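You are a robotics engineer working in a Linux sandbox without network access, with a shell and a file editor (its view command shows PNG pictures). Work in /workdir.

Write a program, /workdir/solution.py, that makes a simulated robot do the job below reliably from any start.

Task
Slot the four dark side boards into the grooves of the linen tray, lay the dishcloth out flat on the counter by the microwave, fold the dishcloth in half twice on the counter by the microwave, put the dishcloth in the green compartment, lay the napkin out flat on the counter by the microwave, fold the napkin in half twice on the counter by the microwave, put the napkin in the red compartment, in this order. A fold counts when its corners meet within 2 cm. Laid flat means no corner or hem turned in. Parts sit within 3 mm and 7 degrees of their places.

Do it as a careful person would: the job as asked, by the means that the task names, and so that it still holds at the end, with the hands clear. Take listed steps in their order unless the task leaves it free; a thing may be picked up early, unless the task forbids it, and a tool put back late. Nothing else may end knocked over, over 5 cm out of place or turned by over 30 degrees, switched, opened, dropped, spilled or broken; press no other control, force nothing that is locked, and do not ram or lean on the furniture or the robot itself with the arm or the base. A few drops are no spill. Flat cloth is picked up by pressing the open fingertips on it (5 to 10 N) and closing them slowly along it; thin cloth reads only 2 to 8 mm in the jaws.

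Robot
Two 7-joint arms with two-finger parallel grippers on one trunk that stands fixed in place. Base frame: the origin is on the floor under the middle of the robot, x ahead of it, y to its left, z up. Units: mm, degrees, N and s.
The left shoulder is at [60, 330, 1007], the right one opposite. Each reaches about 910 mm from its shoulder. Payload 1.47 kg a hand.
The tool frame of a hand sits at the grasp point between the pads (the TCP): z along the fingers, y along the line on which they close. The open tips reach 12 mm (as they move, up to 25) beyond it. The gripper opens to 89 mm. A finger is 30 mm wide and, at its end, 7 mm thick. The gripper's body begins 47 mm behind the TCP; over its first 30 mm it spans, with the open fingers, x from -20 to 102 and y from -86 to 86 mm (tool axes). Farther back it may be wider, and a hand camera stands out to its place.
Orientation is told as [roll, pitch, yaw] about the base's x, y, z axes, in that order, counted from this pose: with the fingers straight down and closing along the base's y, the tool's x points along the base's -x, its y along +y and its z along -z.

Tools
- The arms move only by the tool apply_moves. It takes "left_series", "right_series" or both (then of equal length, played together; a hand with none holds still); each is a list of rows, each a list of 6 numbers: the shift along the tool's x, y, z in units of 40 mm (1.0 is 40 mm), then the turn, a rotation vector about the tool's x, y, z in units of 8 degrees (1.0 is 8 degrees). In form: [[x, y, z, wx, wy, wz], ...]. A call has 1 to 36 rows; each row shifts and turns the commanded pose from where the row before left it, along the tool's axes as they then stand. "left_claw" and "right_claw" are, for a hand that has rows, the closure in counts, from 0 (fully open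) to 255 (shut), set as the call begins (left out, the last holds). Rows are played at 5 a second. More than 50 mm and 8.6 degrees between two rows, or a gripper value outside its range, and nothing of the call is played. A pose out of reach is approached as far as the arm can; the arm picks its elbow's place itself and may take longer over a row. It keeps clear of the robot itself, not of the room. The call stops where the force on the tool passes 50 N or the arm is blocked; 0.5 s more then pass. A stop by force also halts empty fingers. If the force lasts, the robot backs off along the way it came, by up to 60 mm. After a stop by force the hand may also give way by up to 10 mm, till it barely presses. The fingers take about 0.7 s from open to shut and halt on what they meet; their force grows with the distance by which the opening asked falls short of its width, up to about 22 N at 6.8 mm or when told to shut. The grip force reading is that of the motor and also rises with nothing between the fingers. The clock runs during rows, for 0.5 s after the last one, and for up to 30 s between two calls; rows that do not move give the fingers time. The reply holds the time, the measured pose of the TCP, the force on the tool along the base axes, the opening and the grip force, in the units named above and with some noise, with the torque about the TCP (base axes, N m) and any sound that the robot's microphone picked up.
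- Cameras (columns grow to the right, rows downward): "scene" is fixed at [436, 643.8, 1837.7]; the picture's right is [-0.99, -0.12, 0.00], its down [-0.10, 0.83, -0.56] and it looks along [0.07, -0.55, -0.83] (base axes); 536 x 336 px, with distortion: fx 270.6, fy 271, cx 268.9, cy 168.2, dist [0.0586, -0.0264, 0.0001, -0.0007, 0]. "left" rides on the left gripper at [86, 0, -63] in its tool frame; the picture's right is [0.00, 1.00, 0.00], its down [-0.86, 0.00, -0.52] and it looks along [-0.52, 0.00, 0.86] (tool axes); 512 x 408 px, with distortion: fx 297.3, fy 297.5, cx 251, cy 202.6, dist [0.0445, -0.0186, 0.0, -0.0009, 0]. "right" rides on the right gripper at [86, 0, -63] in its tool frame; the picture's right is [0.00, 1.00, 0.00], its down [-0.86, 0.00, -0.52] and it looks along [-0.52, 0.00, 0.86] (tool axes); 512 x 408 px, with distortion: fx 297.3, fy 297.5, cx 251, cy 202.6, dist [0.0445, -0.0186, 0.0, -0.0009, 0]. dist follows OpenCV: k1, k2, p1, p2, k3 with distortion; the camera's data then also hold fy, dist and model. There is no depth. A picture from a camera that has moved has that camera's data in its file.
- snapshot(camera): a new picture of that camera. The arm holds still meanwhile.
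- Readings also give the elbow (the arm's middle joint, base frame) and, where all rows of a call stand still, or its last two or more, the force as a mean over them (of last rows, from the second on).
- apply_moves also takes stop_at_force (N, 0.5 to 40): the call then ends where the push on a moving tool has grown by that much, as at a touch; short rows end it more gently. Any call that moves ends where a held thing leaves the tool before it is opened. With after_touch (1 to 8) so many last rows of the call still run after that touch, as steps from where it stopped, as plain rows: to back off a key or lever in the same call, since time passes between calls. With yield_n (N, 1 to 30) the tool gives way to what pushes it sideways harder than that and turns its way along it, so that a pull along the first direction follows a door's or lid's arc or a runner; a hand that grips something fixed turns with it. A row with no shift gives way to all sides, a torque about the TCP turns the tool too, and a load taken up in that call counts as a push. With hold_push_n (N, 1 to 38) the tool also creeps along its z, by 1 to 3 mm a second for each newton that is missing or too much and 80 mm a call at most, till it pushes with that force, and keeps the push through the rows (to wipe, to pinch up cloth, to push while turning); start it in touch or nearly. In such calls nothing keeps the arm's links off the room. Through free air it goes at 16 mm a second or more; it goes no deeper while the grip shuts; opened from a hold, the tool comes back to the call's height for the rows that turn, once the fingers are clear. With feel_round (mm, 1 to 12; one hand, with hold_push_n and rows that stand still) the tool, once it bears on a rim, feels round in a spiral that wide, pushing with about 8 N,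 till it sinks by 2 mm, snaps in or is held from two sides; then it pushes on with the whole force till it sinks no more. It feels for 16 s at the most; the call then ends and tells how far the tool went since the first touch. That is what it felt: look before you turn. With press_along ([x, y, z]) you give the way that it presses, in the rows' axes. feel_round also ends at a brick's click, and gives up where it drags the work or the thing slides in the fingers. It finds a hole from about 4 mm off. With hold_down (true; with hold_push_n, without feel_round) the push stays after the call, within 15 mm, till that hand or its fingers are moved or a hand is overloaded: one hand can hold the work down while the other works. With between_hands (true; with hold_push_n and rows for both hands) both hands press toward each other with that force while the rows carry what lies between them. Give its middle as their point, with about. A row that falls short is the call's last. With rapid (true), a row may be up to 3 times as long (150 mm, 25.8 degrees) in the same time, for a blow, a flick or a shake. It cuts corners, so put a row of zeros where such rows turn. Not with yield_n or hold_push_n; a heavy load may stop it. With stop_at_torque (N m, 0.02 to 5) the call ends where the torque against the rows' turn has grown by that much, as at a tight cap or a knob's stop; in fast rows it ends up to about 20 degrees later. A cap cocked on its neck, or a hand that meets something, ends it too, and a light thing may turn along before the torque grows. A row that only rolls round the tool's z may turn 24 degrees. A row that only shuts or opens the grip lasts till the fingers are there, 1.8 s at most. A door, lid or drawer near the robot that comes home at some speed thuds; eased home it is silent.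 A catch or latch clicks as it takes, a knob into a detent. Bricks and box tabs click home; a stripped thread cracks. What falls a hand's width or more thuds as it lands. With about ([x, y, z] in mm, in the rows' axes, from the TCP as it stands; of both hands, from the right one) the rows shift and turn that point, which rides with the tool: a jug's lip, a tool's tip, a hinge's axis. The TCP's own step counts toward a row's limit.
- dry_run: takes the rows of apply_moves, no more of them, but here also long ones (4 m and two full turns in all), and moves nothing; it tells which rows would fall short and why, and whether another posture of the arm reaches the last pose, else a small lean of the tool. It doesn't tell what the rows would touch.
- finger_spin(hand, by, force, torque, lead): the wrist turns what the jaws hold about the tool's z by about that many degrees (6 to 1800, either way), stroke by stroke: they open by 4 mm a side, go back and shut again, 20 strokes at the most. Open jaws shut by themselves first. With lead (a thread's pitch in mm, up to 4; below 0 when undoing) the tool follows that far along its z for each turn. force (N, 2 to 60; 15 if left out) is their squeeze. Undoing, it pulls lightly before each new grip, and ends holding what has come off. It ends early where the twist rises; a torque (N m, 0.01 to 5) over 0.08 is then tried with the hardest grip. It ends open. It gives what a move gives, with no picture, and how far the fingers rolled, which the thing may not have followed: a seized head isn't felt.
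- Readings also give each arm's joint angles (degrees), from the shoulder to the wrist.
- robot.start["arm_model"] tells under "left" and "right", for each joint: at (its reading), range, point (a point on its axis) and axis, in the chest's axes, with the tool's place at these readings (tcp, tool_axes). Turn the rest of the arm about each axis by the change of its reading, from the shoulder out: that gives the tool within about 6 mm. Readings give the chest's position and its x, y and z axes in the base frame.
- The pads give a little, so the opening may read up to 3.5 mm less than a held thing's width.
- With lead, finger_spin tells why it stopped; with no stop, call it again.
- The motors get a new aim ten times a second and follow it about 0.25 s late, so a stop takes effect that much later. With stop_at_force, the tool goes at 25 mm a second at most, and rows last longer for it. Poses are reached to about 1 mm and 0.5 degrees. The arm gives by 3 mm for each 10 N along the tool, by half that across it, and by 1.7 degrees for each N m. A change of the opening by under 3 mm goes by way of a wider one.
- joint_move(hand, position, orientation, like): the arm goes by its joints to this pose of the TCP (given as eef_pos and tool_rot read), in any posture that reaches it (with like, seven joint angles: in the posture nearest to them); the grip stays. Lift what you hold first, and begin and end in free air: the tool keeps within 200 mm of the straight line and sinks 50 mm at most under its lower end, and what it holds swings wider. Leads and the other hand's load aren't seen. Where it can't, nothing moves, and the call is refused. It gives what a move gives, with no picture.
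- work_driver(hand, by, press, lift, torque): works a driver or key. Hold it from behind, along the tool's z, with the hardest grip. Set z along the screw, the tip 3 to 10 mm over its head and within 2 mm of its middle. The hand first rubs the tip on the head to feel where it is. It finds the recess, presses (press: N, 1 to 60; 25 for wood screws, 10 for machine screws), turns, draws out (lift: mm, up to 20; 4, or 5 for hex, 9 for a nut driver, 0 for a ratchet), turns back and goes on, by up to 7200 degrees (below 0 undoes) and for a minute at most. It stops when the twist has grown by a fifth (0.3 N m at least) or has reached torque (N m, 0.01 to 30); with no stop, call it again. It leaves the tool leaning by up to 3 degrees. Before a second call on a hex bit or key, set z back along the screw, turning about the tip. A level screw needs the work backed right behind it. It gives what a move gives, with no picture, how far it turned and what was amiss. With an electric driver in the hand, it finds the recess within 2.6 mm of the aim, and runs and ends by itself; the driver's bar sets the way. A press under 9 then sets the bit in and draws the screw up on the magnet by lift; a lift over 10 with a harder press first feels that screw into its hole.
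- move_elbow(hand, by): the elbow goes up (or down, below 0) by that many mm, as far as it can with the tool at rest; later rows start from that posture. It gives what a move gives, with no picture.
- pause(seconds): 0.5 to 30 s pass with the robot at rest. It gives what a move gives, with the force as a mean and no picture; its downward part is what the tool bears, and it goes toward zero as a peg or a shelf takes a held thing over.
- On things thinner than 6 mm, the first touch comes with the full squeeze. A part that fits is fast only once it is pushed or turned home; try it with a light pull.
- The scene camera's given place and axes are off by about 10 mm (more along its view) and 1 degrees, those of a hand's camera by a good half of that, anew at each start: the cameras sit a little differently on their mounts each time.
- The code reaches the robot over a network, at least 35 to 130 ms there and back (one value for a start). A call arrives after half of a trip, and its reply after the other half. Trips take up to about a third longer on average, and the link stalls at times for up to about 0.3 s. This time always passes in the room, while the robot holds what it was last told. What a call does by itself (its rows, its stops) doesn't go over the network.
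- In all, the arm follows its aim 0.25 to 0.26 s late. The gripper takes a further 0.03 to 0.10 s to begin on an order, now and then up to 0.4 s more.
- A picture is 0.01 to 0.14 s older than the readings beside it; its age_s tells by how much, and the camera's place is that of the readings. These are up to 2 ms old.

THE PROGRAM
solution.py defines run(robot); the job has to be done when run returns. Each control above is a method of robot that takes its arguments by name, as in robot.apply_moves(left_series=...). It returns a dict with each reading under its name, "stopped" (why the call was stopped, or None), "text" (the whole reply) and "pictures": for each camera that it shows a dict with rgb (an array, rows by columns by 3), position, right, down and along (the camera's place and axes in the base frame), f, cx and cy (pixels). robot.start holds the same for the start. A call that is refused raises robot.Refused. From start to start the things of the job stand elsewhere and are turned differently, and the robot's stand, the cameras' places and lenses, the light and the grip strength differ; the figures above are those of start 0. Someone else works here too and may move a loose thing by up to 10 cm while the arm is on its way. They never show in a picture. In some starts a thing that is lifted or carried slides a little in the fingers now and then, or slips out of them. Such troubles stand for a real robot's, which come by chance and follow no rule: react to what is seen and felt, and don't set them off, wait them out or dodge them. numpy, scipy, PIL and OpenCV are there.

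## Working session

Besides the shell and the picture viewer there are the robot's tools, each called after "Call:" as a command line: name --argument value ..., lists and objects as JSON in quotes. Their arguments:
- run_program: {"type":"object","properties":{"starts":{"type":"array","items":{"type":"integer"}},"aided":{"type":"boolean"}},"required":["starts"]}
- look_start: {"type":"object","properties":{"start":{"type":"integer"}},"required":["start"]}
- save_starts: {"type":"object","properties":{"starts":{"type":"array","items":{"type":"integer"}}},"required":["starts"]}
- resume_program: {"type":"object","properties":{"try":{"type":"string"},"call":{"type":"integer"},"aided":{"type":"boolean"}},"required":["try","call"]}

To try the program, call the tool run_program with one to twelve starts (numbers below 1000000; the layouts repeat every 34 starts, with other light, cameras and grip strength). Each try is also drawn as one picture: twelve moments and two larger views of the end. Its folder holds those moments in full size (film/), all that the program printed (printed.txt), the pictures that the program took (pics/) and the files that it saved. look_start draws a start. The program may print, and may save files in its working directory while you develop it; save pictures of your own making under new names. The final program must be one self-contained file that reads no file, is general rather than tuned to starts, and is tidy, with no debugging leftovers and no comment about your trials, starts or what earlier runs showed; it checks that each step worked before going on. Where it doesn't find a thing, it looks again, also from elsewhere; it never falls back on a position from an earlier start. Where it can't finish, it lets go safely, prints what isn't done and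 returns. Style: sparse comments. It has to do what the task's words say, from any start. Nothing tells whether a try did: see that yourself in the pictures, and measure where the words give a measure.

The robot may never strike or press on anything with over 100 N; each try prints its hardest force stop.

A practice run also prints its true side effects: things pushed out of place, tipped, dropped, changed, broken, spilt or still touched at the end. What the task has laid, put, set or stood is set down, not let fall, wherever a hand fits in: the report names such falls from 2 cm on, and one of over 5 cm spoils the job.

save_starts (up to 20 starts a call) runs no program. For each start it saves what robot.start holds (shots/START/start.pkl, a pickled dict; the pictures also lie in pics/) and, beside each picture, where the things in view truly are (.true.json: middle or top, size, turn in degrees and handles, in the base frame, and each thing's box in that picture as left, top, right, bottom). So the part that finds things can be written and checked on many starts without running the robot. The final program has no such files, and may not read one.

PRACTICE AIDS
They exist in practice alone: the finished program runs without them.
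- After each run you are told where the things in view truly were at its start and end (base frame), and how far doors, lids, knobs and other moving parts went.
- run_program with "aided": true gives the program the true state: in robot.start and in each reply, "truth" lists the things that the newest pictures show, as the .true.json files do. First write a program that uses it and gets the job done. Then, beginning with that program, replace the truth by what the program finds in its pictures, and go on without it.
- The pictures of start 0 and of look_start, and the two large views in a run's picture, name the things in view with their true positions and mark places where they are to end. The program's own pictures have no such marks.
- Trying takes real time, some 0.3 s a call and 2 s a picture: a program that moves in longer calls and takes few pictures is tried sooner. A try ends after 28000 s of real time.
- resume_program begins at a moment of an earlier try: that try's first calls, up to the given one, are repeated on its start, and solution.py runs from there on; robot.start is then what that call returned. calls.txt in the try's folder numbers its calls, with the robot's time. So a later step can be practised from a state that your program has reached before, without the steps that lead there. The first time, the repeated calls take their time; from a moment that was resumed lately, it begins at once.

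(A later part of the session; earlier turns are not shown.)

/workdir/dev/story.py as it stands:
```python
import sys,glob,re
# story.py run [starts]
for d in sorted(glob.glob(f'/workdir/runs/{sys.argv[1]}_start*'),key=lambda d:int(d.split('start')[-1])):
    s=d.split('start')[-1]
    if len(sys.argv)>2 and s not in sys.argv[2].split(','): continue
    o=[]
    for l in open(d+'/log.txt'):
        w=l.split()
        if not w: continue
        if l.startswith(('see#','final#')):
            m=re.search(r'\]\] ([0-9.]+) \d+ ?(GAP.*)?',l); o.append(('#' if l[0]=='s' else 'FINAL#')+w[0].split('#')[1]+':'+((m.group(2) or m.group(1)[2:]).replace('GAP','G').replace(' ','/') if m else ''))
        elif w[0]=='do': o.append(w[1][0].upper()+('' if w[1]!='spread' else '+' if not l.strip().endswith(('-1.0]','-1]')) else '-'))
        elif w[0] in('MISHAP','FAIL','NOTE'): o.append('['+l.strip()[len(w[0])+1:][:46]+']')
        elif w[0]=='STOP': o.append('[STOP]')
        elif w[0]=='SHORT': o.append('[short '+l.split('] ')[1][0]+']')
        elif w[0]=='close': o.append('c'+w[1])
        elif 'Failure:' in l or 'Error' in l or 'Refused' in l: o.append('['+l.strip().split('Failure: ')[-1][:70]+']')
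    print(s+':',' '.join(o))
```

Call:
run_program --starts '[2,7,15,22,26,34,35,37,39,48,56,67]' --aided true

```text
start 2: the program ran to its end; ended at 241 s after 135 calls; force stops 0; side effects: none; picture: runs/051_start2/film.png
truly, at the start (base frame, mm): side board middle [497.0, -388.0, 942.0], turned 5.0 degrees; side board middle [500.0, -422.0, 942.0], turned 5.0 degrees; side board middle [503.0, -456.0, 942.0], turned 5.0 degrees; side board middle [505.0, -490.0, 942.0], turned 5.0 degrees; dishcloth middle [631.0, 150.0, 929.0], its own corners [[591.0, 243.0, 929.0], [699.0, 179.0, 911.0], [693.0, 146.0, 920.0], [516.0, 171.0, 911.0]], 26% lying open; counter by the microwave top [630.0, 250.0, 910.0], turned -90.0 degrees; green compartment top [502.0, -242.0, 926.0], turned -90.0 degrees; napkin middle [775.0, 393.0, 933.0], its own corners [[786.0, 369.0, 911.0], [751.0, 288.0, 913.0], [796.0, 324.0, 911.0], [776.0, 477.0, 911.0]], 20% lying open; red compartment top [502.0, -48.0, 926.0], turned -90.0 degrees; linen tray middle [505.0, -145.0, 933.0], turned -90.0 degrees; slotted rack middle [501.0, -439.0, 918.0], turned -85.0 degrees
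truly, at the end (base frame, mm): side board middle [497.0, -388.0, 942.0], turned 5.0 degrees; side board middle [500.0, -422.0, 942.0], turned 5.0 degrees; side board middle [503.0, -456.0, 942.0], turned 5.0 degrees; side board middle [505.0, -490.0, 942.0], turned 5.0 degrees; dishcloth middle [518.0, -239.0, 951.0], its own corners [[505.0, -200.0, 927.0], [557.0, -264.0, 927.0], [580.0, -252.0, 967.0], [476.0, -183.0, 927.0]], 17% lying open; counter by the microwave top [630.0, 250.0, 910.0], turned -90.0 degrees; green compartment top [502.0, -242.0, 926.0], turned -90.0 degrees; napkin middle [497.0, -48.0, 929.0], its own corners [[431.0, 23.0, 929.0], [431.0, 23.0, 928.0], [422.0, 17.0, 929.0], [423.0, 18.0, 928.0]], 27% lying open; red compartment top [502.0, -48.0, 926.0], turned -90.0 degrees; slotted rack middle [501.0, -439.0, 918.0], turned -85.0 degrees; linen tray middle [505.0, -145.0, 933.0], turned -90.0 degrees; cheddar strip middle [457.0, -572.0, 920.0], turned -2.0 degrees; cheddar strip middle [553.0, -572.0, 920.0], turned 2.0 degrees; bread slice middle [710.0, -113.0, 928.0]; ham strip middle [457.0, -644.0, 921.0], turned -2.0 degrees; ham strip middle [553.0, -644.0, 921.0], turned 2.0 degrees
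truly, parts that move: left cabinet drawer slides from 0 (shut) to 475 (open) mm: 0 at the start, 0 to 0 on the way, 0 at the end; microwave power dial turns from 0 (shut) to 180 (open) degrees: 180 at the start, 180 to 180 on the way, 180 at the end; middle cabinet drawer slides from 0 (shut) to 475 (open) mm: 0 at the start, 0 to 0 on the way, 0 at the end; microwave door turns from 0 (shut) to 100 (open) degrees: 0 at the start, 0 to 0 on the way, 0 at the end; microwave timer dial turns from 0 (shut) to 300 (open) degrees: 0 at the start, 0 to 0 on the way, 0 at the end

start 7: the program ran to its end; ended at 277 s after 162 calls; force stops 0; side effects: none; picture: runs/051_start7/film.png
truly, at the start (base frame, mm): side board middle [539.0, -344.0, 942.0], turned -2.0 degrees; side board middle [538.0, -378.0, 942.0], turned -2.0 degrees; side board middle [537.0, -412.0, 942.0], turned -2.0 degrees; side board middle [536.0, -446.0, 942.0], turned -2.0 degrees; dishcloth middle [681.0, 200.0, 929.0], its own corners [[641.0, 293.0, 929.0], [749.0, 229.0, 911.0], [743.0, 196.0, 920.0], [566.0, 221.0, 911.0]], 26% lying open; counter by the microwave top [680.0, 300.0, 910.0], turned -90.0 degrees; green compartment top [552.0, -192.0, 926.0], turned -90.0 degrees; napkin middle [825.0, 443.0, 933.0], its own corners [[836.0, 419.0, 911.0], [801.0, 338.0, 913.0], [846.0, 374.0, 911.0], [826.0, 527.0, 911.0]], 20% lying open; red compartment top [552.0, 2.0, 926.0], turned -90.0 degrees; linen tray middle [555.0, -95.0, 933.0], turned -90.0 degrees; slotted rack middle [538.0, -395.0, 918.0], turned -92.0 degrees
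truly, at the end (base frame, mm): side board middle [539.0, -344.0, 942.0], turned -2.0 degrees; side board middle [538.0, -378.0, 942.0], turned -2.0 degrees; side board middle [537.0, -412.0, 942.0], turned -2.0 degrees; side board middle [536.0, -446.0, 942.0], turned -2.0 degrees; dishcloth middle [568.0, -197.0, 956.0], its own corners [[579.0, -122.0, 927.0], [592.0, -193.0, 927.0], [626.0, -216.0, 987.0], [522.0, -151.0, 927.0]], 16% lying open; counter by the microwave top [680.0, 300.0, 910.0], turned -90.0 degrees; green compartment top [552.0, -192.0, 926.0], turned -90.0 degrees; napkin middle [558.0, -2.0, 932.0], its own corners [[483.0, 65.0, 934.0], [490.0, 63.0, 926.0], [493.0, 63.0, 927.0], [568.0, -30.0, 927.0]], 25% lying open; red compartment top [552.0, 2.0, 926.0], turned -90.0 degrees; linen tray middle [555.0, -95.0, 933.0], turned -90.0 degrees; slotted rack middle [538.0, -395.0, 918.0], turned -92.0 degrees; cheddar strip middle [507.0, -522.0, 920.0], turned -2.0 degrees; cheddar strip middle [603.0, -522.0, 920.0], turned 2.0 degrees; ham strip middle [507.0, -594.0, 921.0], turned -2.0 degrees; bread slice middle [760.0, -63.0, 928.0]; ham strip middle [603.0, -594.0, 921.0], turned 2.0 degrees
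truly, parts that move: left cabinet drawer slides from 0 (shut) to 475 (open) mm: 0 at the start, 0 to 0 on the way, 0 at the end; microwave timer dial turns from 0 (shut) to 300 (open) degrees: 0 at the start, 0 to 0 on the way, 0 at the end; microwave power dial turns from 0 (shut) to 180 (open) degrees: 180 at the start, 180 to 180 on the way, 180 at the end; middle cabinet drawer slides from 0 (shut) to 475 (open) mm: 0 at the start, 0 to 0 on the way, 0 at the end; microwave door turns from 0 (shut) to 100 (open) degrees: 0 at the start, 0 to 0 on the way, 0 at the end

start 15: the program ran to its end; ended at 203 s after 110 calls; force stops 0; side effects: none; picture: runs/051_start15/film.png
truly, at the start (base frame, mm): side board middle [441.0, -349.0, 942.0], turned -3.0 degrees; side board middle [439.0, -383.0, 942.0], turned -3.0 degrees; side board middle [437.0, -417.0, 942.0], turned -3.0 degrees; side board middle [435.0, -451.0, 942.0], turned -3.0 degrees; dishcloth middle [581.0, 200.0, 929.0], its own corners [[541.0, 293.0, 929.0], [649.0, 229.0, 911.0], [643.0, 196.0, 920.0], [466.0, 221.0, 911.0]], 26% lying open; counter by the microwave top [580.0, 300.0, 910.0], turned -90.0 degrees; green compartment top [452.0, -192.0, 926.0], turned -90.0 degrees; napkin middle [725.0, 443.0, 933.0], its own corners [[736.0, 419.0, 911.0], [701.0, 338.0, 913.0], [746.0, 374.0, 911.0], [726.0, 527.0, 911.0]], 20% lying open; red compartment top [452.0, 2.0, 926.0], turned -90.0 degrees; linen tray middle [455.0, -95.0, 933.0], turned -90.0 degrees; slotted rack middle [438.0, -400.0, 918.0], turned -93.0 degrees; bread slice middle [662.0, -219.0, 928.0]; bread slice middle [660.0, -63.0, 928.0]; plastic board middle [720.0, -140.0, 915.0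], turned -90.0 degrees
truly, at the end (base frame, mm): side board middle [441.0, -349.0, 942.0], turned -3.0 degrees; side board middle [439.0, -383.0, 942.0], turned -3.0 degrees; side board middle [437.0, -417.0, 942.0], turned -3.0 degrees; side board middle [435.0, -451.0, 942.0], turned -3.0 degrees; dishcloth middle [471.0, -185.0, 953.0], its own corners [[453.0, -118.0, 927.0], [495.0, -179.0, 927.0], [529.0, -192.0, 955.0], [434.0, -128.0, 927.0]], 19% lying open; counter by the microwave top [580.0, 300.0, 910.0], turned -90.0 degrees; green compartment top [452.0, -192.0, 926.0], turned -90.0 degrees; napkin middle [405.0, 192.0, 917.0], its own corners [[330.0, 294.0, 912.0], [447.0, 122.0, 921.0], [304.0, 190.0, 909.0], [342.0, 292.0, 912.0]], 32% lying open; red compartment top [452.0, 2.0, 926.0], turned -90.0 degrees; slotted rack middle [438.0, -400.0, 918.0], turned -93.0 degrees; cheddar strip middle [503.0, -522.0, 920.0], turned 2.0 degrees; cheddar strip middle [407.0, -522.0, 920.0], turned -2.0 degrees; ham strip middle [503.0, -594.0, 921.0], turned 2.0 degrees; ham strip middle [407.0, -594.0, 921.0], turned -2.0 degrees; filling tray middle [455.0, -630.0, 914.0], turned -90.0 degrees; high heat spatula middle [750.0, -405.0, 926.0], turned 177.0 degrees
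truly, parts that move: left cabinet drawer slides from 0 (shut) to 475 (open) mm: 0 at the start, 0 to 0 on the way, 0 at the end; microwave timer dial turns from 0 (shut) to 300 (open) degrees: 0 at the start, 0 to 0 on the way, 0 at the end; microwave power dial turns from 0 (shut) to 180 (open) degrees: 180 at the start, 180 to 180 on the way, 180 at the end; middle cabinet drawer slides from 0 (shut) to 475 (open) mm: 0 at the start, 0 to 0 on the way, 0 at the end; microwave door turns from 0 (shut) to 100 (open) degrees: 0 at the start, 0 to 0 on the way, 0 at the end

start 22: the program ran to its end; ended at 359 s after 206 calls; force stops 0; side effects: none; picture: runs/051_start22/film.png
truly, at the start (base frame, mm): side board middle [503.0, -395.0, 942.0], turned -1.0 degrees; side board middle [502.0, -429.0, 942.0], turned -1.0 degrees; side board middle [501.0, -463.0, 942.0], turned -1.0 degrees; side board middle [500.0, -497.0, 942.0], turned -1.0 degrees; dishcloth middle [631.0, 150.0, 929.0], its own corners [[591.0, 243.0, 929.0], [699.0, 179.0, 911.0], [693.0, 146.0, 920.0], [516.0, 171.0, 911.0]], 26% lying open; counter by the microwave top [630.0, 250.0, 910.0], turned -90.0 degrees; green compartment top [502.0, -242.0, 926.0], turned -90.0 degrees; napkin middle [775.0, 393.0, 933.0], its own corners [[786.0, 369.0, 911.0], [751.0, 288.0, 913.0], [796.0, 324.0, 911.0], [776.0, 477.0, 911.0]], 20% lying open; red compartment top [502.0, -48.0, 926.0], turned -90.0 degrees; linen tray middle [505.0, -145.0, 933.0], turned -90.0 degrees; slotted rack middle [501.0, -446.0, 918.0], turned -91.0 degrees; bread slice middle [712.0, -269.0, 928.0]; cheddar strip middle [457.0, -572.0, 920.0], turned -2.0 degrees; bread slice middle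 [710.0, -113.0, 928.0]; cheddar strip middle [553.0, -572.0, 920.0], turned 2.0 degrees; middle cabinet drawer middle [592.0, -365.0, 778.0], slid to 0.0 (shut 0.0, open 475.0)
truly, at the end (base frame, mm): side board middle [503.0, -395.0, 942.0], turned -1.0 degrees; side board middle [502.0, -429.0, 942.0], turned -1.0 degrees; side board middle [501.0, -463.0, 942.0], turned -1.0 degrees; side board middle [500.0, -497.0, 942.0], turned -1.0 degrees; dishcloth middle [528.0, -234.0, 947.0], its own corners [[519.0, -152.0, 929.0], [572.0, -243.0, 927.0], [585.0, -234.0, 947.0], [483.0, -193.0, 927.0]], 19% lying open; counter by the microwave top [630.0, 250.0, 910.0], turned -90.0 degrees; green compartment top [502.0, -242.0, 926.0], turned -90.0 degrees; napkin middle [424.0, 236.0, 913.0], its own corners [[344.0, 294.0, 915.0], [345.0, 291.0, 912.0], [347.0, 289.0, 911.0], [348.0, 294.0, 911.0]], 26% lying open; red compartment top [502.0, -48.0, 926.0], turned -90.0 degrees; slotted rack middle [501.0, -446.0, 918.0], turned -91.0 degrees; cheddar strip middle [457.0, -572.0, 920.0], turned -2.0 degrees; cheddar strip middle [553.0, -572.0, 920.0], turned 2.0 degrees; linen tray middle [505.0, -145.0, 933.0], turned -90.0 degrees; ham strip middle [457.0, -644.0, 921.0], turned -2.0 degrees; ham strip middle [553.0, -644.0, 921.0], turned 2.0 degrees; bread slice middle [712.0, -269.0, 928.0]
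truly, parts that move: middle cabinet drawer slides from 0 (shut) to 475 (open) mm: 0 at the start, 0 to 0 on the way, 0 at the end; microwave timer dial turns from 0 (shut) to 300 (open) degrees: 0 at the start, 0 to 0 on the way, 0 at the end; microwave power dial turns from 0 (shut) to 180 (open) degrees: 180 at the start, 180 to 180 on the way, 180 at the end; microwave door turns from 0 (shut) to 100 (open) degrees: 0 at the start, 0 to 0 on the way, 0 at the end; left cabinet drawer slides from 0 (shut) to 475 (open) mm: 0 at the start, 0 to 0 on the way, 0 at the end

start 26: the program ran to its end; ended at 202 s after 116 calls; force stops 0; side effects: none; picture: runs/051_start26/film.png
truly, at the start (base frame, mm): side board middle [509.0, -403.0, 942.0], turned 0.0 degrees; side board middle [509.0, -437.0, 942.0], turned 0.0 degrees; side board middle [509.0, -471.0, 942.0], turned 0.0 degrees; side board middle [509.0, -505.0, 942.0], turned 0.0 degrees; dishcloth middle [631.0, 150.0, 929.0], its own corners [[591.0, 243.0, 929.0], [698.0, 179.0, 911.0], [693.0, 146.0, 920.0], [516.0, 171.0, 911.0]], 26% lying open; counter by the microwave top [630.0, 250.0, 910.0], turned -90.0 degrees; green compartment top [502.0, -242.0, 926.0], turned -90.0 degrees; napkin middle [775.0, 393.0, 933.0], its own corners [[786.0, 369.0, 911.0], [751.0, 288.0, 913.0], [796.0, 324.0, 911.0], [776.0, 477.0, 911.0]], 20% lying open; red compartment top [502.0, -48.0, 926.0], turned -90.0 degrees; linen tray middle [505.0, -145.0, 933.0], turned -90.0 degrees; slotted rack middle [509.0, -454.0, 918.0], turned -90.0 degrees
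truly, at the end (base frame, mm): side board middle [509.0, -403.0, 942.0], turned 0.0 degrees; side board middle [509.0, -437.0, 942.0], turned 0.0 degrees; side board middle [509.0, -471.0, 942.0], turned 0.0 degrees; side board middle [509.0, -505.0, 942.0], turned 0.0 degrees; dishcloth middle [528.0, -239.0, 954.0], its own corners [[524.0, -168.0, 927.0], [544.0, -248.0, 927.0], [584.0, -251.0, 983.0], [491.0, -179.0, 927.0]], 17% lying open; counter by the microwave top [630.0, 250.0, 910.0], turned -90.0 degrees; green compartment top [502.0, -242.0, 926.0], turned -90.0 degrees; napkin middle [456.0, 193.0, 915.0], its own corners [[384.0, 289.0, 915.0], [507.0, 152.0, 918.0], [352.0, 187.0, 907.0], [385.0, 286.0, 913.0]], 32% lying open; red compartment top [502.0, -48.0, 926.0], turned -90.0 degrees; slotted rack middle [509.0, -454.0, 918.0], turned -90.0 degrees; cheddar strip middle [457.0, -572.0, 920.0], turned -2.0 degrees; cheddar strip middle [553.0, -572.0, 920.0], turned 2.0 degrees; linen tray middle [505.0, -145.0, 933.0], turned -90.0 degrees; ham strip middle [457.0, -644.0, 921.0], turned -2.0 degrees; ham strip middle [553.0, -644.0, 921.0], turned 2.0 degrees; bread slice middle [712.0, -269.0, 928.0]
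truly, parts that move: left cabinet drawer slides from 0 (shut) to 475 (open) mm: 0 at the start, 0 to 0 on the way, 0 at the end; microwave timer dial turns from 0 (shut) to 300 (open) degrees: 0 at the start, 0 to 0 on the way, 0 at the end; microwave power dial turns from 0 (shut) to 180 (open) degrees: 180 at the start, 180 to 180 on the way, 180 at the end; middle cabinet drawer slides from 0 (shut) to 475 (open) mm: 0 at the start, 0 to 0 on the way, 0 at the end; microwave door turns from 0 (shut) to 100 (open) degrees: 0 at the start, 0 to 0 on the way, 0 at the end

start 34: the program ran to its end; ended at 249 s after 144 calls; force stops 0; side effects: none; picture: runs/051_start34/film.png
truly, at the start (base frame, mm): side board middle [509.0, -393.0, 942.0], turned -4.0 degrees; side board middle [506.0, -427.0, 942.0], turned -4.0 degrees; side board middle [504.0, -461.0, 942.0], turned -4.0 degrees; side board middle [501.0, -495.0, 942.0], turned -4.0 degrees; dishcloth middle [631.0, 150.0, 929.0], its own corners [[591.0, 243.0, 929.0], [698.0, 179.0, 911.0], [693.0, 146.0, 920.0], [516.0, 171.0, 911.0]], 26% lying open; counter by the microwave top [630.0, 250.0, 910.0], turned -90.0 degrees; green compartment top [502.0, -242.0, 926.0], turned -90.0 degrees; napkin middle [775.0, 393.0, 933.0], its own corners [[786.0, 369.0, 911.0], [751.0, 288.0, 913.0], [796.0, 324.0, 911.0], [776.0, 477.0, 911.0]], 20% lying open; red compartment top [502.0, -48.0, 926.0], turned -90.0 degrees; linen tray middle [505.0, -145.0, 933.0], turned -90.0 degrees; slotted rack middle [505.0, -444.0, 918.0], turned -94.0 degrees
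truly, at the end (base frame, mm): side board middle [509.0, -393.0, 942.0], turned -4.0 degrees; side board middle [506.0, -427.0, 942.0], turned -4.0 degrees; side board middle [504.0, -461.0, 942.0], turned -4.0 degrees; side board middle [501.0, -495.0, 942.0], turned -4.0 degrees; dishcloth middle [524.0, -237.0, 954.0], its own corners [[527.0, -189.0, 927.0], [526.0, -240.0, 927.0], [583.0, -251.0, 983.0], [503.0, -186.0, 927.0]], 16% lying open; counter by the microwave top [630.0, 250.0, 910.0], turned -90.0 degrees; green compartment top [502.0, -242.0, 926.0], turned -90.0 degrees; napkin middle [503.0, -56.0, 931.0], its own corners [[435.0, 24.0, 933.0], [541.0, -102.0, 929.0], [411.0, -17.0, 927.0], [425.0, 26.0, 931.0]], 30% lying open; red compartment top [502.0, -48.0, 926.0], turned -90.0 degrees; slotted rack middle [505.0, -444.0, 918.0], turned -94.0 degrees; linen tray middle [505.0, -145.0, 933.0], turned -90.0 degrees; cheddar strip middle [457.0, -572.0, 920.0], turned -2.0 degrees; cheddar strip middle [553.0, -572.0, 920.0], turned 2.0 degrees; bread slice middle [710.0, -113.0, 928.0]; ham strip middle [457.0, -644.0, 921.0], turned -2.0 degrees; ham strip middle [553.0, -644.0, 921.0], turned 2.0 degrees
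truly, parts that move: left cabinet drawer slides from 0 (shut) to 475 (open) mm: 0 at the start, 0 to 0 on the way, 0 at the end; microwave timer dial turns from 0 (shut) to 300 (open) degrees: 0 at the start, 0 to 0 on the way, 0 at the end; microwave power dial turns from 0 (shut) to 180 (open) degrees: 180 at the start, 180 to 180 on the way, 180 at the end; middle cabinet drawer slides from 0 (shut) to 475 (open) mm: 0 at the start, 0 to 0 on the way, 0 at the end; microwave door turns from 0 (shut) to 100 (open) degrees: 0 at the start, 0 to 0 on the way, 0 at the end

start 35: the program ran to its end; ended at 211 s after 118 calls; force stops 0; side effects: none; picture: runs/051_start35/film.png
truly, at the start (base frame, mm): side board middle [502.0, -380.0, 942.0], turned -3.0 degrees; side board middle [500.0, -414.0, 942.0], turned -3.0 degrees; side board middle [498.0, -448.0, 942.0], turned -3.0 degrees; side board middle [496.0, -482.0, 942.0], turned -3.0 degrees; dishcloth middle [631.0, 150.0, 929.0], its own corners [[591.0, 243.0, 929.0], [699.0, 179.0, 911.0], [693.0, 146.0, 920.0], [516.0, 171.0, 911.0]], 26% lying open; counter by the microwave top [630.0, 250.0, 910.0], turned -90.0 degrees; green compartment top [502.0, -242.0, 926.0], turned -90.0 degrees; napkin middle [775.0, 393.0, 933.0], its own corners [[786.0, 369.0, 911.0], [751.0, 288.0, 913.0], [796.0, 324.0, 911.0], [776.0, 477.0, 911.0]], 20% lying open; red compartment top [502.0, -48.0, 926.0], turned -90.0 degrees; ham strip middle [457.0, -644.0, 921.0], turned -2.0 degrees; cheddar strip middle [457.0, -572.0, 920.0], turned -2.0 degrees; tomato slice middle [457.0, -716.0, 921.0], turned -2.0 degrees; filling tray middle [505.0, -680.0, 914.0], turned -90.0 degrees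; mozzarella slice middle [457.0, -788.0, 921.0], turned -2.0 degrees; ham strip middle [553.0, -644.0, 921.0], turned 2.0 degrees; cheddar strip middle [553.0, -572.0, 920.0], turned 2.0 degrees
truly, at the end (base frame, mm): side board middle [502.0, -380.0, 942.0], turned -3.0 degrees; side board middle [500.0, -414.0, 942.0], turned -3.0 degrees; side board middle [498.0, -448.0, 942.0], turned -3.0 degrees; side board middle [496.0, -482.0, 942.0], turned -3.0 degrees; dishcloth middle [458.0, 205.0, 915.0], its own corners [[396.0, 297.0, 918.0], [380.0, 228.0, 911.0], [411.0, 269.0, 913.0], [401.0, 301.0, 914.0]], 32% lying open; counter by the microwave top [630.0, 250.0, 910.0], turned -90.0 degrees; green compartment top [502.0, -242.0, 926.0], turned -90.0 degrees; napkin middle [775.0, 393.0, 933.0], its own corners [[786.0, 369.0, 911.0], [751.0, 288.0, 913.0], [796.0, 324.0, 911.0], [776.0, 477.0, 911.0]], 20% lying open; red compartment top [502.0, -48.0, 926.0], turned -90.0 degrees; slotted rack middle [499.0, -431.0, 918.0], turned -93.0 degrees; cheddar strip middle [457.0, -572.0, 920.0], turned -2.0 degrees; cheddar strip middle [553.0, -572.0, 920.0], turned 2.0 degrees; linen tray middle [505.0, -145.0, 933.0], turned -90.0 degrees; ham strip middle [457.0, -644.0, 921.0], turned -2.0 degrees; bread slice middle [712.0, -269.0, 928.0]; ham strip middle [553.0, -644.0, 921.0], turned 2.0 degrees
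truly, parts that move: microwave door turns from 0 (shut) to 100 (open) degrees: 0 at the start, 0 to 0 on the way, 0 at the end; microwave power dial turns from 0 (shut) to 180 (open) degrees: 180 at the start, 180 to 180 on the way, 180 at the end; left cabinet drawer slides from 0 (shut) to 475 (open) mm: 0 at the start, 0 to 0 on the way, 0 at the end

start 37: the program ran to its end; ended at 312 s after 176 calls; force stops 0; side effects: none; picture: runs/051_start37/film.png
truly, at the start (base frame, mm): side board middle [530.0, -336.0, 942.0], turned 5.0 degrees; side board middle [533.0, -370.0, 942.0], turned 5.0 degrees; side board middle [536.0, -404.0, 942.0], turned 5.0 degrees; side board middle [539.0, -438.0, 942.0], turned 5.0 degrees; dishcloth middle [681.0, 200.0, 929.0], its own corners [[641.0, 293.0, 929.0], [749.0, 229.0, 911.0], [743.0, 196.0, 920.0], [566.0, 221.0, 911.0]], 26% lying open; counter by the microwave top [680.0, 300.0, 910.0], turned -90.0 degrees; green compartment top [552.0, -192.0, 926.0], turned -90.0 degrees; napkin middle [825.0, 443.0, 933.0], its own corners [[836.0, 419.0, 911.0], [801.0, 338.0, 913.0], [846.0, 374.0, 911.0], [826.0, 527.0, 911.0]], 20% lying open; red compartment top [552.0, 2.0, 926.0], turned -90.0 degrees; linen tray middle [555.0, -95.0, 933.0], turned -90.0 degrees; slotted rack middle [535.0, -387.0, 918.0], turned -85.0 degrees
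truly, at the end (base frame, mm): side board middle [530.0, -336.0, 942.0], turned 5.0 degrees; side board middle [533.0, -370.0, 942.0], turned 5.0 degrees; side board middle [536.0, -404.0, 942.0], turned 5.0 degrees; side board middle [539.0, -438.0, 942.0], turned 5.0 degrees; dishcloth middle [567.0, -180.0, 950.0], its own corners [[558.0, -139.0, 927.0], [561.0, -175.0, 927.0], [630.0, -181.0, 968.0], [479.0, -127.0, 927.0]], 19% lying open; counter by the microwave top [680.0, 300.0, 910.0], turned -90.0 degrees; green compartment top [552.0, -192.0, 926.0], turned -90.0 degrees; napkin middle [555.0, 21.0, 934.0], its own corners [[477.0, 65.0, 934.0], [508.0, 63.0, 931.0], [485.0, 62.0, 932.0], [482.0, 66.0, 933.0]], 24% lying open; red compartment top [552.0, 2.0, 926.0], turned -90.0 degrees; linen tray middle [555.0, -95.0, 933.0], turned -90.0 degrees; slotted rack middle [535.0, -387.0, 918.0], turned -85.0 degrees; cheddar strip middle [507.0, -522.0, 920.0], turned -2.0 degrees; cheddar strip middle [603.0, -522.0, 920.0], turned 2.0 degrees; ham strip middle [507.0, -594.0, 921.0], turned -2.0 degrees; bread slice middle [760.0, -63.0, 928.0]; ham strip middle [603.0, -594.0, 921.0], turned 2.0 degrees
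truly, parts that move: left cabinet drawer slides from 0 (shut) to 475 (open) mm: 0 at the start, 0 to 0 on the way, 0 at the end; microwave power dial turns from 0 (shut) to 180 (open) degrees: 180 at the start, 180 to 180 on the way, 180 at the end; middle cabinet drawer slides from 0 (shut) to 475 (open) mm: 0 at the start, 0 to 0 on the way, 0 at the end; microwave door turns from 0 (shut) to 100 (open) degrees: 0 at the start, 0 to 0 on the way, 0 at the end; microwave timer dial turns from 0 (shut) to 300 (open) degrees: 0 at the start, 0 to 0 on the way, 0 at the end

start 39: the program ran to its end; ended at 276 s after 147 calls; force stops 0; side effects: none; picture: runs/051_start39/film.png
truly, at the start (base frame, mm): side board middle [451.0, -331.0, 942.0], turned 4.0 degrees; side board middle [454.0, -365.0, 942.0], turned 4.0 degrees; side board middle [456.0, -399.0, 942.0], turned 4.0 degrees; side board middle [458.0, -433.0, 942.0], turned 4.0 degrees; dishcloth middle [581.0, 200.0, 929.0], its own corners [[541.0, 293.0, 929.0], [649.0, 229.0, 911.0], [643.0, 196.0, 920.0], [466.0, 221.0, 911.0]], 26% lying open; counter by the microwave top [580.0, 300.0, 910.0], turned -90.0 degrees; green compartment top [452.0, -192.0, 926.0], turned -90.0 degrees; napkin middle [725.0, 443.0, 933.0], its own corners [[736.0, 419.0, 911.0], [701.0, 338.0, 913.0], [746.0, 374.0, 911.0], [726.0, 527.0, 911.0]], 20% lying open; red compartment top [452.0, 2.0, 926.0], turned -90.0 degrees; linen tray middle [455.0, -95.0, 933.0], turned -90.0 degrees; slotted rack middle [455.0, -382.0, 918.0], turned -86.0 degrees
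truly, at the end (base frame, mm): side board middle [451.0, -331.0, 942.0], turned 4.0 degrees; side board middle [454.0, -365.0, 942.0], turned 4.0 degrees; side board middle [456.0, -399.0, 942.0], turned 4.0 degrees; side board middle [458.0, -433.0, 942.0], turned 4.0 degrees; dishcloth middle [475.0, -183.0, 951.0], its own corners [[527.0, -123.0, 928.0], [512.0, -147.0, 927.0], [535.0, -190.0, 967.0], [415.0, -152.0, 929.0]], 18% lying open; counter by the microwave top [580.0, 300.0, 910.0], turned -90.0 degrees; green compartment top [452.0, -192.0, 926.0], turned -90.0 degrees; napkin middle [451.0, 7.0, 929.0], its own corners [[382.0, 76.0, 937.0], [397.0, 62.0, 930.0], [377.0, 70.0, 930.0], [381.0, 75.0, 931.0]], 27% lying open; red compartment top [452.0, 2.0, 926.0], turned -90.0 degrees; slotted rack middle [455.0, -382.0, 918.0], turned -86.0 degrees; linen tray middle [455.0, -95.0, 933.0], turned -90.0 degrees; cheddar strip middle [503.0, -522.0, 920.0], turned 2.0 degrees; cheddar strip middle [407.0, -522.0, 920.0], turned -2.0 degrees; ham strip middle [503.0, -594.0, 921.0], turned 2.0 degrees; ham strip middle [407.0, -594.0, 921.0], turned -2.0 degrees; bread slice middle [660.0, -63.0, 928.0]
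truly, parts that move: left cabinet drawer slides from 0 (shut) to 475 (open) mm: 0 at the start, 0 to 0 on the way, 0 at the end; microwave timer dial turns from 0 (shut) to 300 (open) degrees: 0 at the start, 0 to 0 on the way, 0 at the end; microwave power dial turns from 0 (shut) to 180 (open) degrees: 180 at the start, 180 to 180 on the way, 180 at the end; middle cabinet drawer slides from 0 (shut) to 475 (open) mm: 0 at the start, 0 to 0 on the way, 0 at the end; microwave door turns from 0 (shut) to 100 (open) degrees: 0 at the start, 0 to 0 on the way, 0 at the end

start 48: the program ran to its end; ended at 233 s after 150 calls; force stops 0; side effects: none; picture: runs/051_start48/film.png
truly, at the start (base frame, mm): side board middle [454.0, -439.0, 942.0], turned 5.0 degrees; side board middle [457.0, -473.0, 942.0], turned 5.0 degrees; side board middle [460.0, -507.0, 942.0], turned 5.0 degrees; side board middle [463.0, -540.0, 942.0], turned 5.0 degrees; dishcloth middle [581.0, 100.0, 929.0], its own corners [[541.0, 193.0, 929.0], [648.0, 129.0, 911.0], [643.0, 96.0, 920.0], [466.0, 121.0, 911.0]], 26% lying open; counter by the microwave top [580.0, 200.0, 910.0], turned -90.0 degrees; green compartment top [452.0, -292.0, 926.0], turned -90.0 degrees; napkin middle [725.0, 343.0, 933.0], its own corners [[736.0, 319.0, 911.0], [701.0, 238.0, 913.0], [746.0, 274.0, 911.0], [726.0, 427.0, 911.0]], 20% lying open; red compartment top [452.0, -98.0, 926.0], turned -90.0 degrees; linen tray middle [455.0, -195.0, 933.0], turned -90.0 degrees; slotted rack middle [458.0, -490.0, 918.0], turned -85.0 degrees; left cabinet drawer middle [542.0, 155.0, 778.0], slid to 0.0 (shut 0.0, open 475.0); bread slice middle [660.0, -163.0, 928.0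]
truly, at the end (base frame, mm): side board middle [454.0, -439.0, 942.0], turned 5.0 degrees; side board middle [457.0, -473.0, 942.0], turned 5.0 degrees; side board middle [460.0, -507.0, 942.0], turned 5.0 degrees; side board middle [463.0, -540.0, 942.0], turned 5.0 degrees; dishcloth middle [458.0, 242.0, 920.0], its own corners [[344.0, 357.0, 911.0], [392.0, 221.0, 914.0], [607.0, 139.0, 917.0], [408.0, 317.0, 914.0]], 36% lying open; counter by the microwave top [580.0, 200.0, 910.0], turned -90.0 degrees; green compartment top [452.0, -292.0, 926.0], turned -90.0 degrees; napkin middle [725.0, 343.0, 933.0], its own corners [[736.0, 319.0, 911.0], [701.0, 238.0, 913.0], [746.0, 274.0, 911.0], [726.0, 427.0, 911.0]], 20% lying open; red compartment top [452.0, -98.0, 926.0], turned -90.0 degrees; slotted rack middle [458.0, -490.0, 918.0], turned -85.0 degrees; linen tray middle [455.0, -195.0, 933.0], turned -90.0 degrees; bread slice middle [662.0, -319.0, 928.0]; cheddar strip middle [503.0, -622.0, 920.0], turned 2.0 degrees; cheddar strip middle [407.0, -622.0, 920.0], turned -2.0 degrees; high heat spatula middle [750.0, -505.0, 926.0], turned 177.0 degrees; bread slice middle [660.0, -163.0, 928.0]
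truly, parts that move: left cabinet drawer slides from 0 (shut) to 475 (open) mm: 0 at the start, 0 to 0 on the way, 0 at the end; microwave timer dial turns from 0 (shut) to 300 (open) degrees: 0 at the start, 0 to 0 on the way, 0 at the end; microwave door turns from 0 (shut) to 100 (open) degrees: 0 at the start, 0 to 0 on the way, 0 at the end; microwave power dial turns from 0 (shut) to 180 (open) degrees: 180 at the start, 180 to 180 on the way, 180 at the end

start 56: the program ran to its end; ended at 342 s after 206 calls; force stops 0; side effects: none; picture: runs/051_start56/film.png
truly, at the start (base frame, mm): side board middle [503.0, -395.0, 942.0], turned -1.0 degrees; side board middle [502.0, -429.0, 942.0], turned -1.0 degrees; side board middle [501.0, -463.0, 942.0], turned -1.0 degrees; side board middle [500.0, -497.0, 942.0], turned -1.0 degrees; dishcloth middle [631.0, 150.0, 929.0], its own corners [[591.0, 243.0, 929.0], [699.0, 179.0, 911.0], [693.0, 146.0, 920.0], [516.0, 171.0, 911.0]], 26% lying open; counter by the microwave top [630.0, 250.0, 910.0], turned -90.0 degrees; green compartment top [502.0, -242.0, 926.0], turned -90.0 degrees; napkin middle [775.0, 393.0, 933.0], its own corners [[786.0, 369.0, 911.0], [751.0, 288.0, 913.0], [796.0, 324.0, 911.0], [776.0, 477.0, 911.0]], 20% lying open; red compartment top [502.0, -48.0, 926.0], turned -90.0 degrees; linen tray middle [505.0, -145.0, 933.0], turned -90.0 degrees; slotted rack middle [501.0, -446.0, 918.0], turned -91.0 degrees
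truly, at the end (base frame, mm): side board middle [503.0, -395.0, 942.0], turned -1.0 degrees; side board middle [502.0, -429.0, 942.0], turned -1.0 degrees; side board middle [501.0, -463.0, 942.0], turned -1.0 degrees; side board middle [500.0, -497.0, 942.0], turned -1.0 degrees; dishcloth middle [527.0, -241.0, 953.0], its own corners [[528.0, -188.0, 927.0], [532.0, -238.0, 927.0], [576.0, -254.0, 1001.0], [467.0, -171.0, 927.0]], 18% lying open; counter by the microwave top [630.0, 250.0, 910.0], turned -90.0 degrees; green compartment top [502.0, -242.0, 926.0], turned -90.0 degrees; napkin middle [424.0, 238.0, 913.0], its own corners [[343.0, 301.0, 914.0], [360.0, 287.0, 913.0], [343.0, 290.0, 910.0], [347.0, 296.0, 911.0]], 27% lying open; red compartment top [502.0, -48.0, 926.0], turned -90.0 degrees; slotted rack middle [501.0, -446.0, 918.0], turned -91.0 degrees; cheddar strip middle [457.0, -572.0, 920.0], turned -2.0 degrees; cheddar strip middle [553.0, -572.0, 920.0], turned 2.0 degrees; linen tray middle [505.0, -145.0, 933.0], turned -90.0 degrees; ham strip middle [457.0, -644.0, 921.0], turned -2.0 degrees; ham strip middle [553.0, -644.0, 921.0], turned 2.0 degrees; bread slice middle [712.0, -269.0, 928.0]
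truly, parts that move: left cabinet drawer slides from 0 (shut) to 475 (open) mm: 0 at the start, 0 to 0 on the way, 0 at the end; microwave timer dial turns from 0 (shut) to 300 (open) degrees: 0 at the start, 0 to 0 on the way, 0 at the end; microwave power dial turns from 0 (shut) to 180 (open) degrees: 180 at the start, 180 to 180 on the way, 180 at the end; middle cabinet drawer slides from 0 (shut) to 475 (open) mm: 0 at the start, 0 to 0 on the way, 0 at the end; microwave door turns from 0 (shut) to 100 (open) degrees: 0 at the start, 0 to 0 on the way, 0 at the end

start 67: the program ran to its end; ended at 241 s after 146 calls; force stops 1, the hardest at 63 N; side effects: none; picture: runs/051_start67/film.png
truly, at the start (base frame, mm): side board middle [516.0, -280.0, 942.0], turned 2.0 degrees; side board middle [517.0, -314.0, 942.0], turned 2.0 degrees; side board middle [518.0, -348.0, 942.0], turned 2.0 degrees; side board middle [520.0, -382.0, 942.0], turned 2.0 degrees; dishcloth middle [631.0, 250.0, 929.0], its own corners [[591.0, 343.0, 929.0], [699.0, 279.0, 911.0], [693.0, 246.0, 920.0], [516.0, 271.0, 911.0]], 26% lying open; counter by the microwave top [630.0, 350.0, 910.0], turned -90.0 degrees; green compartment top [502.0, -142.0, 926.0], turned -90.0 degrees; napkin middle [775.0, 493.0, 933.0], its own corners [[786.0, 469.0, 911.0], [751.0, 388.0, 913.0], [796.0, 424.0, 911.0], [776.0, 577.0, 911.0]], 20% lying open; red compartment top [502.0, 52.0, 926.0], turned -90.0 degrees; linen tray middle [505.0, -45.0, 933.0], turned -90.0 degrees; slotted rack middle [518.0, -331.0, 918.0], turned -88.0 degrees; bread slice middle [712.0, -169.0, 928.0]; bread slice middle [710.0, -13.0, 928.0]; cheddar strip middle [457.0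, -472.0, 920.0], turned -2.0 degrees
truly, at the end (base frame, mm): side board middle [516.0, -280.0, 942.0], turned 2.0 degrees; side board middle [517.0, -314.0, 942.0], turned 2.0 degrees; side board middle [518.0, -348.0, 942.0], turned 2.0 degrees; side board middle [520.0, -382.0, 942.0], turned 2.0 degrees; dishcloth middle [608.0, 383.0, 920.0], its own corners [[628.0, 416.0, 911.0], [649.0, 219.0, 911.0], [477.0, 364.0, 911.0], [672.0, 483.0, 918.0]], 47% lying open; counter by the microwave top [630.0, 350.0, 910.0], turned -90.0 degrees; green compartment top [502.0, -141.0, 926.0], turned -90.0 degrees; napkin middle [775.0, 493.0, 933.0], its own corners [[786.0, 469.0, 911.0], [751.0, 388.0, 913.0], [796.0, 424.0, 911.0], [776.0, 577.0, 911.0]], 20% lying open; red compartment top [502.0, 53.0, 926.0], turned -90.0 degrees; cheddar strip middle [457.0, -472.0, 920.0], turned -2.0 degrees; slotted rack middle [518.0, -331.0, 918.0], turned -88.0 degrees; cheddar strip middle [553.0, -472.0, 920.0], turned 2.0 degrees; ham strip middle [457.0, -544.0, 921.0], turned -2.0 degrees; ham strip middle [553.0, -544.0, 921.0], turned 2.0 degrees; filling tray middle [505.0, -580.0, 914.0], turned -90.0 degrees; tomato slice middle [457.0, -616.0, 921.0], turned -2.0 degrees
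truly, parts that move: left cabinet drawer slides from 0 (shut) to 475 (open) mm: 0 at the start, 0 to 0 on the way, 0 at the end; microwave door turns from 0 (shut) to 100 (open) degrees: 0 at the start, 0 to 0 on the way, 0 at the end; microwave power dial turns from 0 (shut) to 180 (open) degrees: 180 at the start, 180 to 180 on the way, 180 at the end
```

```bash
cd /workdir; python3 dev/story.py 051; python3 dev/fs.py 051; grep -h taut runs/051_start*/log.txt | awk '{printf "%d ",$2}'; grep -h STOP runs/051_start*/log.txt | cut -c1-250
```

```text
2: #1:26 #2:20 D #3:28 S- #4:94 I I #5:97 #6:G2/6/17 [short r] #7:G2/3/12 #9:G4/12 #10:G4/16 #11:G4/16 #12:G4/16 FINAL#13:G4/10
7: #1:26 #2:20 D [the pinch came up empty] #3:21 D #4:24 S- #5:68 S- #6:96 I I #7:97 #8:G2/10/12 #9:G2/9/12 #11:G4/20 #12:G4/20 FINAL#13:25
15: #1:26 #2:20 D #3:28 S- #4:94 I I #5:97 #6:G2/7/18 #7:G2/3/15 #9:32 [enough]
22: #1:26 #2:20 D #3:28 S- #4:96 I I #5:97 #6:G2/5/8 #7:G2/2/7 #9:G4/8 #10:G4/8 #11:G4/8 #12:G4/8 [the hem was missed] #13:G4/9 #14:G4/9 #15:G4/10 #16:G4/10 [the hem was missed] #17:G4/10 #18:G4/10 #19:G4/9 #20:G4/9 [the hem was missed] #21:G4/7 #22:G4/7 #23:G4/8 #24:G4/7 [the hem was missed] [time]
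26: #1:26 #2:20 D #3:27 S- #4:88 I I I #5:93 #6:G2/10/20 #7:G2/3/17 #9:32 [enough]
34: #1:26 #2:20 D #3:27 S- #4:67 S- #5:97 I I #6:99 #7:G2/12/18 #8:G2/10/14 #10:29 #11:29 FINAL#12:30
35: #1:26 D #2:30 S- #3:57 D #4:90 I I I #5:96 #6:G2/17/38 #7:G2/18/37 #9:G4/76 [enough]
37: #1:26 #2:20 D [the pinch came up empty] #3:21 D #4:30 S- #5:68 S- #6:88 I I I #7:95 #8:G2/11/12 #9:G2/9/11 #11:G4/27 #12:G4/28 #13:G4/28 #14:G4/28 FINAL#15:G4/31
39: #1:26 #2:20 D #3:28 S- #4:65 S- #5:92 I I #6:97 #7:G2/12/12 #8:G2/8/10 #10:G4/19 #11:G4/21 FINAL#12:G4/21
48: #1:26 D #2:29 S- #3:50 S- #4:46 S- #5:45 D #6:48 S- #7:47 S #8:32 D #9:35 D #10:36 D #11:36 [enough]
56: #1:26 #2:20 D #3:28 D #4:32 D #5:32 S- #6:96 I I #7:97 #8:G2/5/14 #9:G2/2/11 [STOP] #11:G4/23 #12:G4/22 #13:G4/22 #14:G4/21 [the hem was missed] #15:G4/21 #16:G4/22 #17:G4/22 #18:G4/21 [the hem was missed] #19:G4/21 #20:G4/22 #21:G4/21 #22:G4/21 [the hem was missed] [time]
67: #1:26 D #2:59 S- D #3:62 S+ [short l] [short r] [STOP] [the left hand fell short] #4:39 S+ #5:41 S- S- #6:69 S- #7:71 S+ [STOP] [stopped in row 19 (left hand): the force on th] [short r] #8:35 D #9:33 S- #10:47 [enough]
D 51/34#6 L281 far 277,7 -9,2,-4 near -6,13,-12 -8,4,12 h12/17 w[1.9,3.2] ||  24,38,5 14,38,9 115,-92,3 h17/23 w[2.7,4.1] F 
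D 51/35#5 L273 far 260,10 18,1,-4 near -25,-2,-9 20,30,10 h19/16 w[1.7,4.3] || G4/76 16,69,7 21,73,3 31,41,2
D 51/37#7 L275 far 275,-37 0,7,7 near -7,-31,-12 -7,4,8 h13/17 w[2.4,9.4] || G4/27 -2,3,0 -4,7,10 21,-1,1 h22/16 w[3.7,1.4] F G4/31
D 51/39#6 L280 far 279,-41 -8,4,0 near -6,-32,-3 -6,6,6 h13/17 w[3.1,1.9] || G4/19 5,4,2 -2,4,15 9,-3,0 h20/22 w[5.0,3.8] F G4/21
D 51/7#7 L282 far 276,-38 -9,2,-2 near -10,-28,-12 -5,2,11 h14/17 w[4.1,2.1] || G4/20 3,1,1 -1,1,20 6,-6,4 h21/22 w[4.0,3.2] F 
N 51/15#5 L281 far 276,-43 1,3,0 near -8,-41,-12 -8,6,12 h15/19 w[1.3,8.8] ||  38,102,3 26,104,3 143,-68,12
N 51/2#5 L283 far 279,9 0,3,0 near -10,13,-11 -3,3,12 h12/19 w[3.9,2.1] || G4/12 -1,-1,-1 4,3,9 4,-2,10 h18/23 w[3.2,4.1] F G4/10
N 51/22#5 L282 far 278,10 -1,2,0 near -13,14,-9 -4,1,6 h13/17 w[2.5,2.1] || G4/8 3,3,-1 -3,7,3 -1,6,0 h14/15 w[2.4,0.0]
N 51/26#5 L278 far 275,5 2,3,0 near 3,10,1 -15,6,-7 h11/17 w[1.6,2.1] ||  33,99,6 32,102,8 155,-35,11
N 51/56#7 L283 far 279,11 -2,0,1 near -10,14,-11 -5,1,10 h14/17 w[2.2,2.0] || G4/23 5,7,0 4,7,20 15,-3,2 h10/12 w[3.4,0.0]
293 290 298 274 206 302 290 219 280 206 291 290 290 290 290 291 259 237 252 290 202 302 STOP 188.80 stopped in row 1 (left hand): the held thing left the tool; the commanded pose is now the measured one
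STOP 53.90 the left hand fell short
STOP 175.80 stopped in row 19 (left hand): the force on the tool passed its limit at 63 N (the readings are from after the stop) (hand on the other arm); the commanded pose is now the measured one
```

```bash
cd /workdir && cat dev/st.py dev/cz.py dev/pk.py | head -70; python3 dev/st.py 6 0.55 051/15#5,6,7 26#5,6,7 34#6,7,8 35#5,6,7 22#5,6,7 56#7,8,9
```

```text
import sys,cv2,numpy as np
# st.py cols scale run/start#tile[,tile..] ... (work region, with the counter's edge)
cols=int(sys.argv[1]); sc=float(sys.argv[2]); ims=[]; run=None
for k in sys.argv[3:]:
    if '/' in k: run,k=k.split('/')
    s,ns=k.split('#')
    for n in ns.split(','):
        a=cv2.imread(f'/workdir/runs/{run}_start{s}/tile{int(n):02d}.jpg')
        a[544,::3]=(255,255,0); a=a[170:590,80:500]
        a=cv2.resize(a,None,fx=sc,fy=sc,interpolation=cv2.INTER_AREA); cv2.putText(a,s+'#'+n,(2,14),0,0.5,(255,0,255),1); ims.append(a)
while len(ims)%cols: ims.append(np.zeros_like(ims[0]))
cv2.imwrite('/workdir/dev/v.png',np.vstack([np.hstack(ims[i:i+cols]) for i in range(0,len(ims),cols)]))
# cz.py run scale start#tile... : zoom on the true corners (far left, far right, near left, near right)
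import sys,glob,pickle; sys.path.insert(0,'/workdir/dev')
from sol import *
run=sys.argv[1]; which=[int(c) for c in sys.argv[2]]; cols=int(sys.argv[3]); ims=[]
for k in sys.argv[4:]:
    s,n=k.split('#')
    d=next(d for d in (pickle.load(open(f,'rb')) for f in sorted(glob.glob(f'/workdir/runs/{run}_start{s}/k*.pkl'))) if d['tile']==int(n) and d['kind']=='see')
    v=View(d['picture'],d['mount']); c=np.array(d['truth']['own_corners']); m=c.mean(0)
    for w in which:
        sx,sy=[(1,1),(1,-1),(-1,1),(-1,-1)][w]; p=c[np.argmax((c-m)[:,:2]@[sx,sy])]
        a=np.arange(40,-40,-0.5); im=v.sample(v.rgb,level_grid(p[:2]-[22*sx,22*sy],0,a,a),912)[...,::-1].copy()
        cv2.putText(im,'%s z%d'%(k,p[2]-910),(2,12),0,0.42,(255,0,0),1); cv2.circle(im,(80-44*sy,80-44*sx),2,(0,255,255),-1); ims.append(im)
while len(ims)%cols: ims.append(ims[0]*0)
cv2.imwrite('/workdir/dev/v.png',np.vstack([np.hstack(ims[i:i+cols]) for i in range(0,len(ims),cols)]))
import sys,cv2,numpy as np
# pk.py run cols scale start#tile ... (packet region; F for final)
run=sys.argv[1]; cols=int(sys.argv[2]); sc=float(sys.argv[3]); ims=[]
for k in sys.argv[4:]:
    s,n=k.split('#'); a=cv2.imread(f'/workdir/runs/{run}_start{s}/tile{int(n.strip("F")):02d}.jpg')
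    a=cv2.resize(a[50:550],(250,250),interpolation=cv2.INTER_AREA) if 'F' in n else a[325:575,250:500]
    a=cv2.resize(a,None,fx=sc,fy=sc,interpolation=cv2.INTER_CUBIC); cv2.putText(a,k,(2,14),0,0.5,(255,0,255),1); ims.append(a)
while len(ims)%cols: ims.append(np.zeros_like(ims[0]))
cv2.imwrite('/workdir/dev/v.png',np.vstack([np.hstack(ims[i:i+cols]) for i in range(0,len(ims),cols)]))
```

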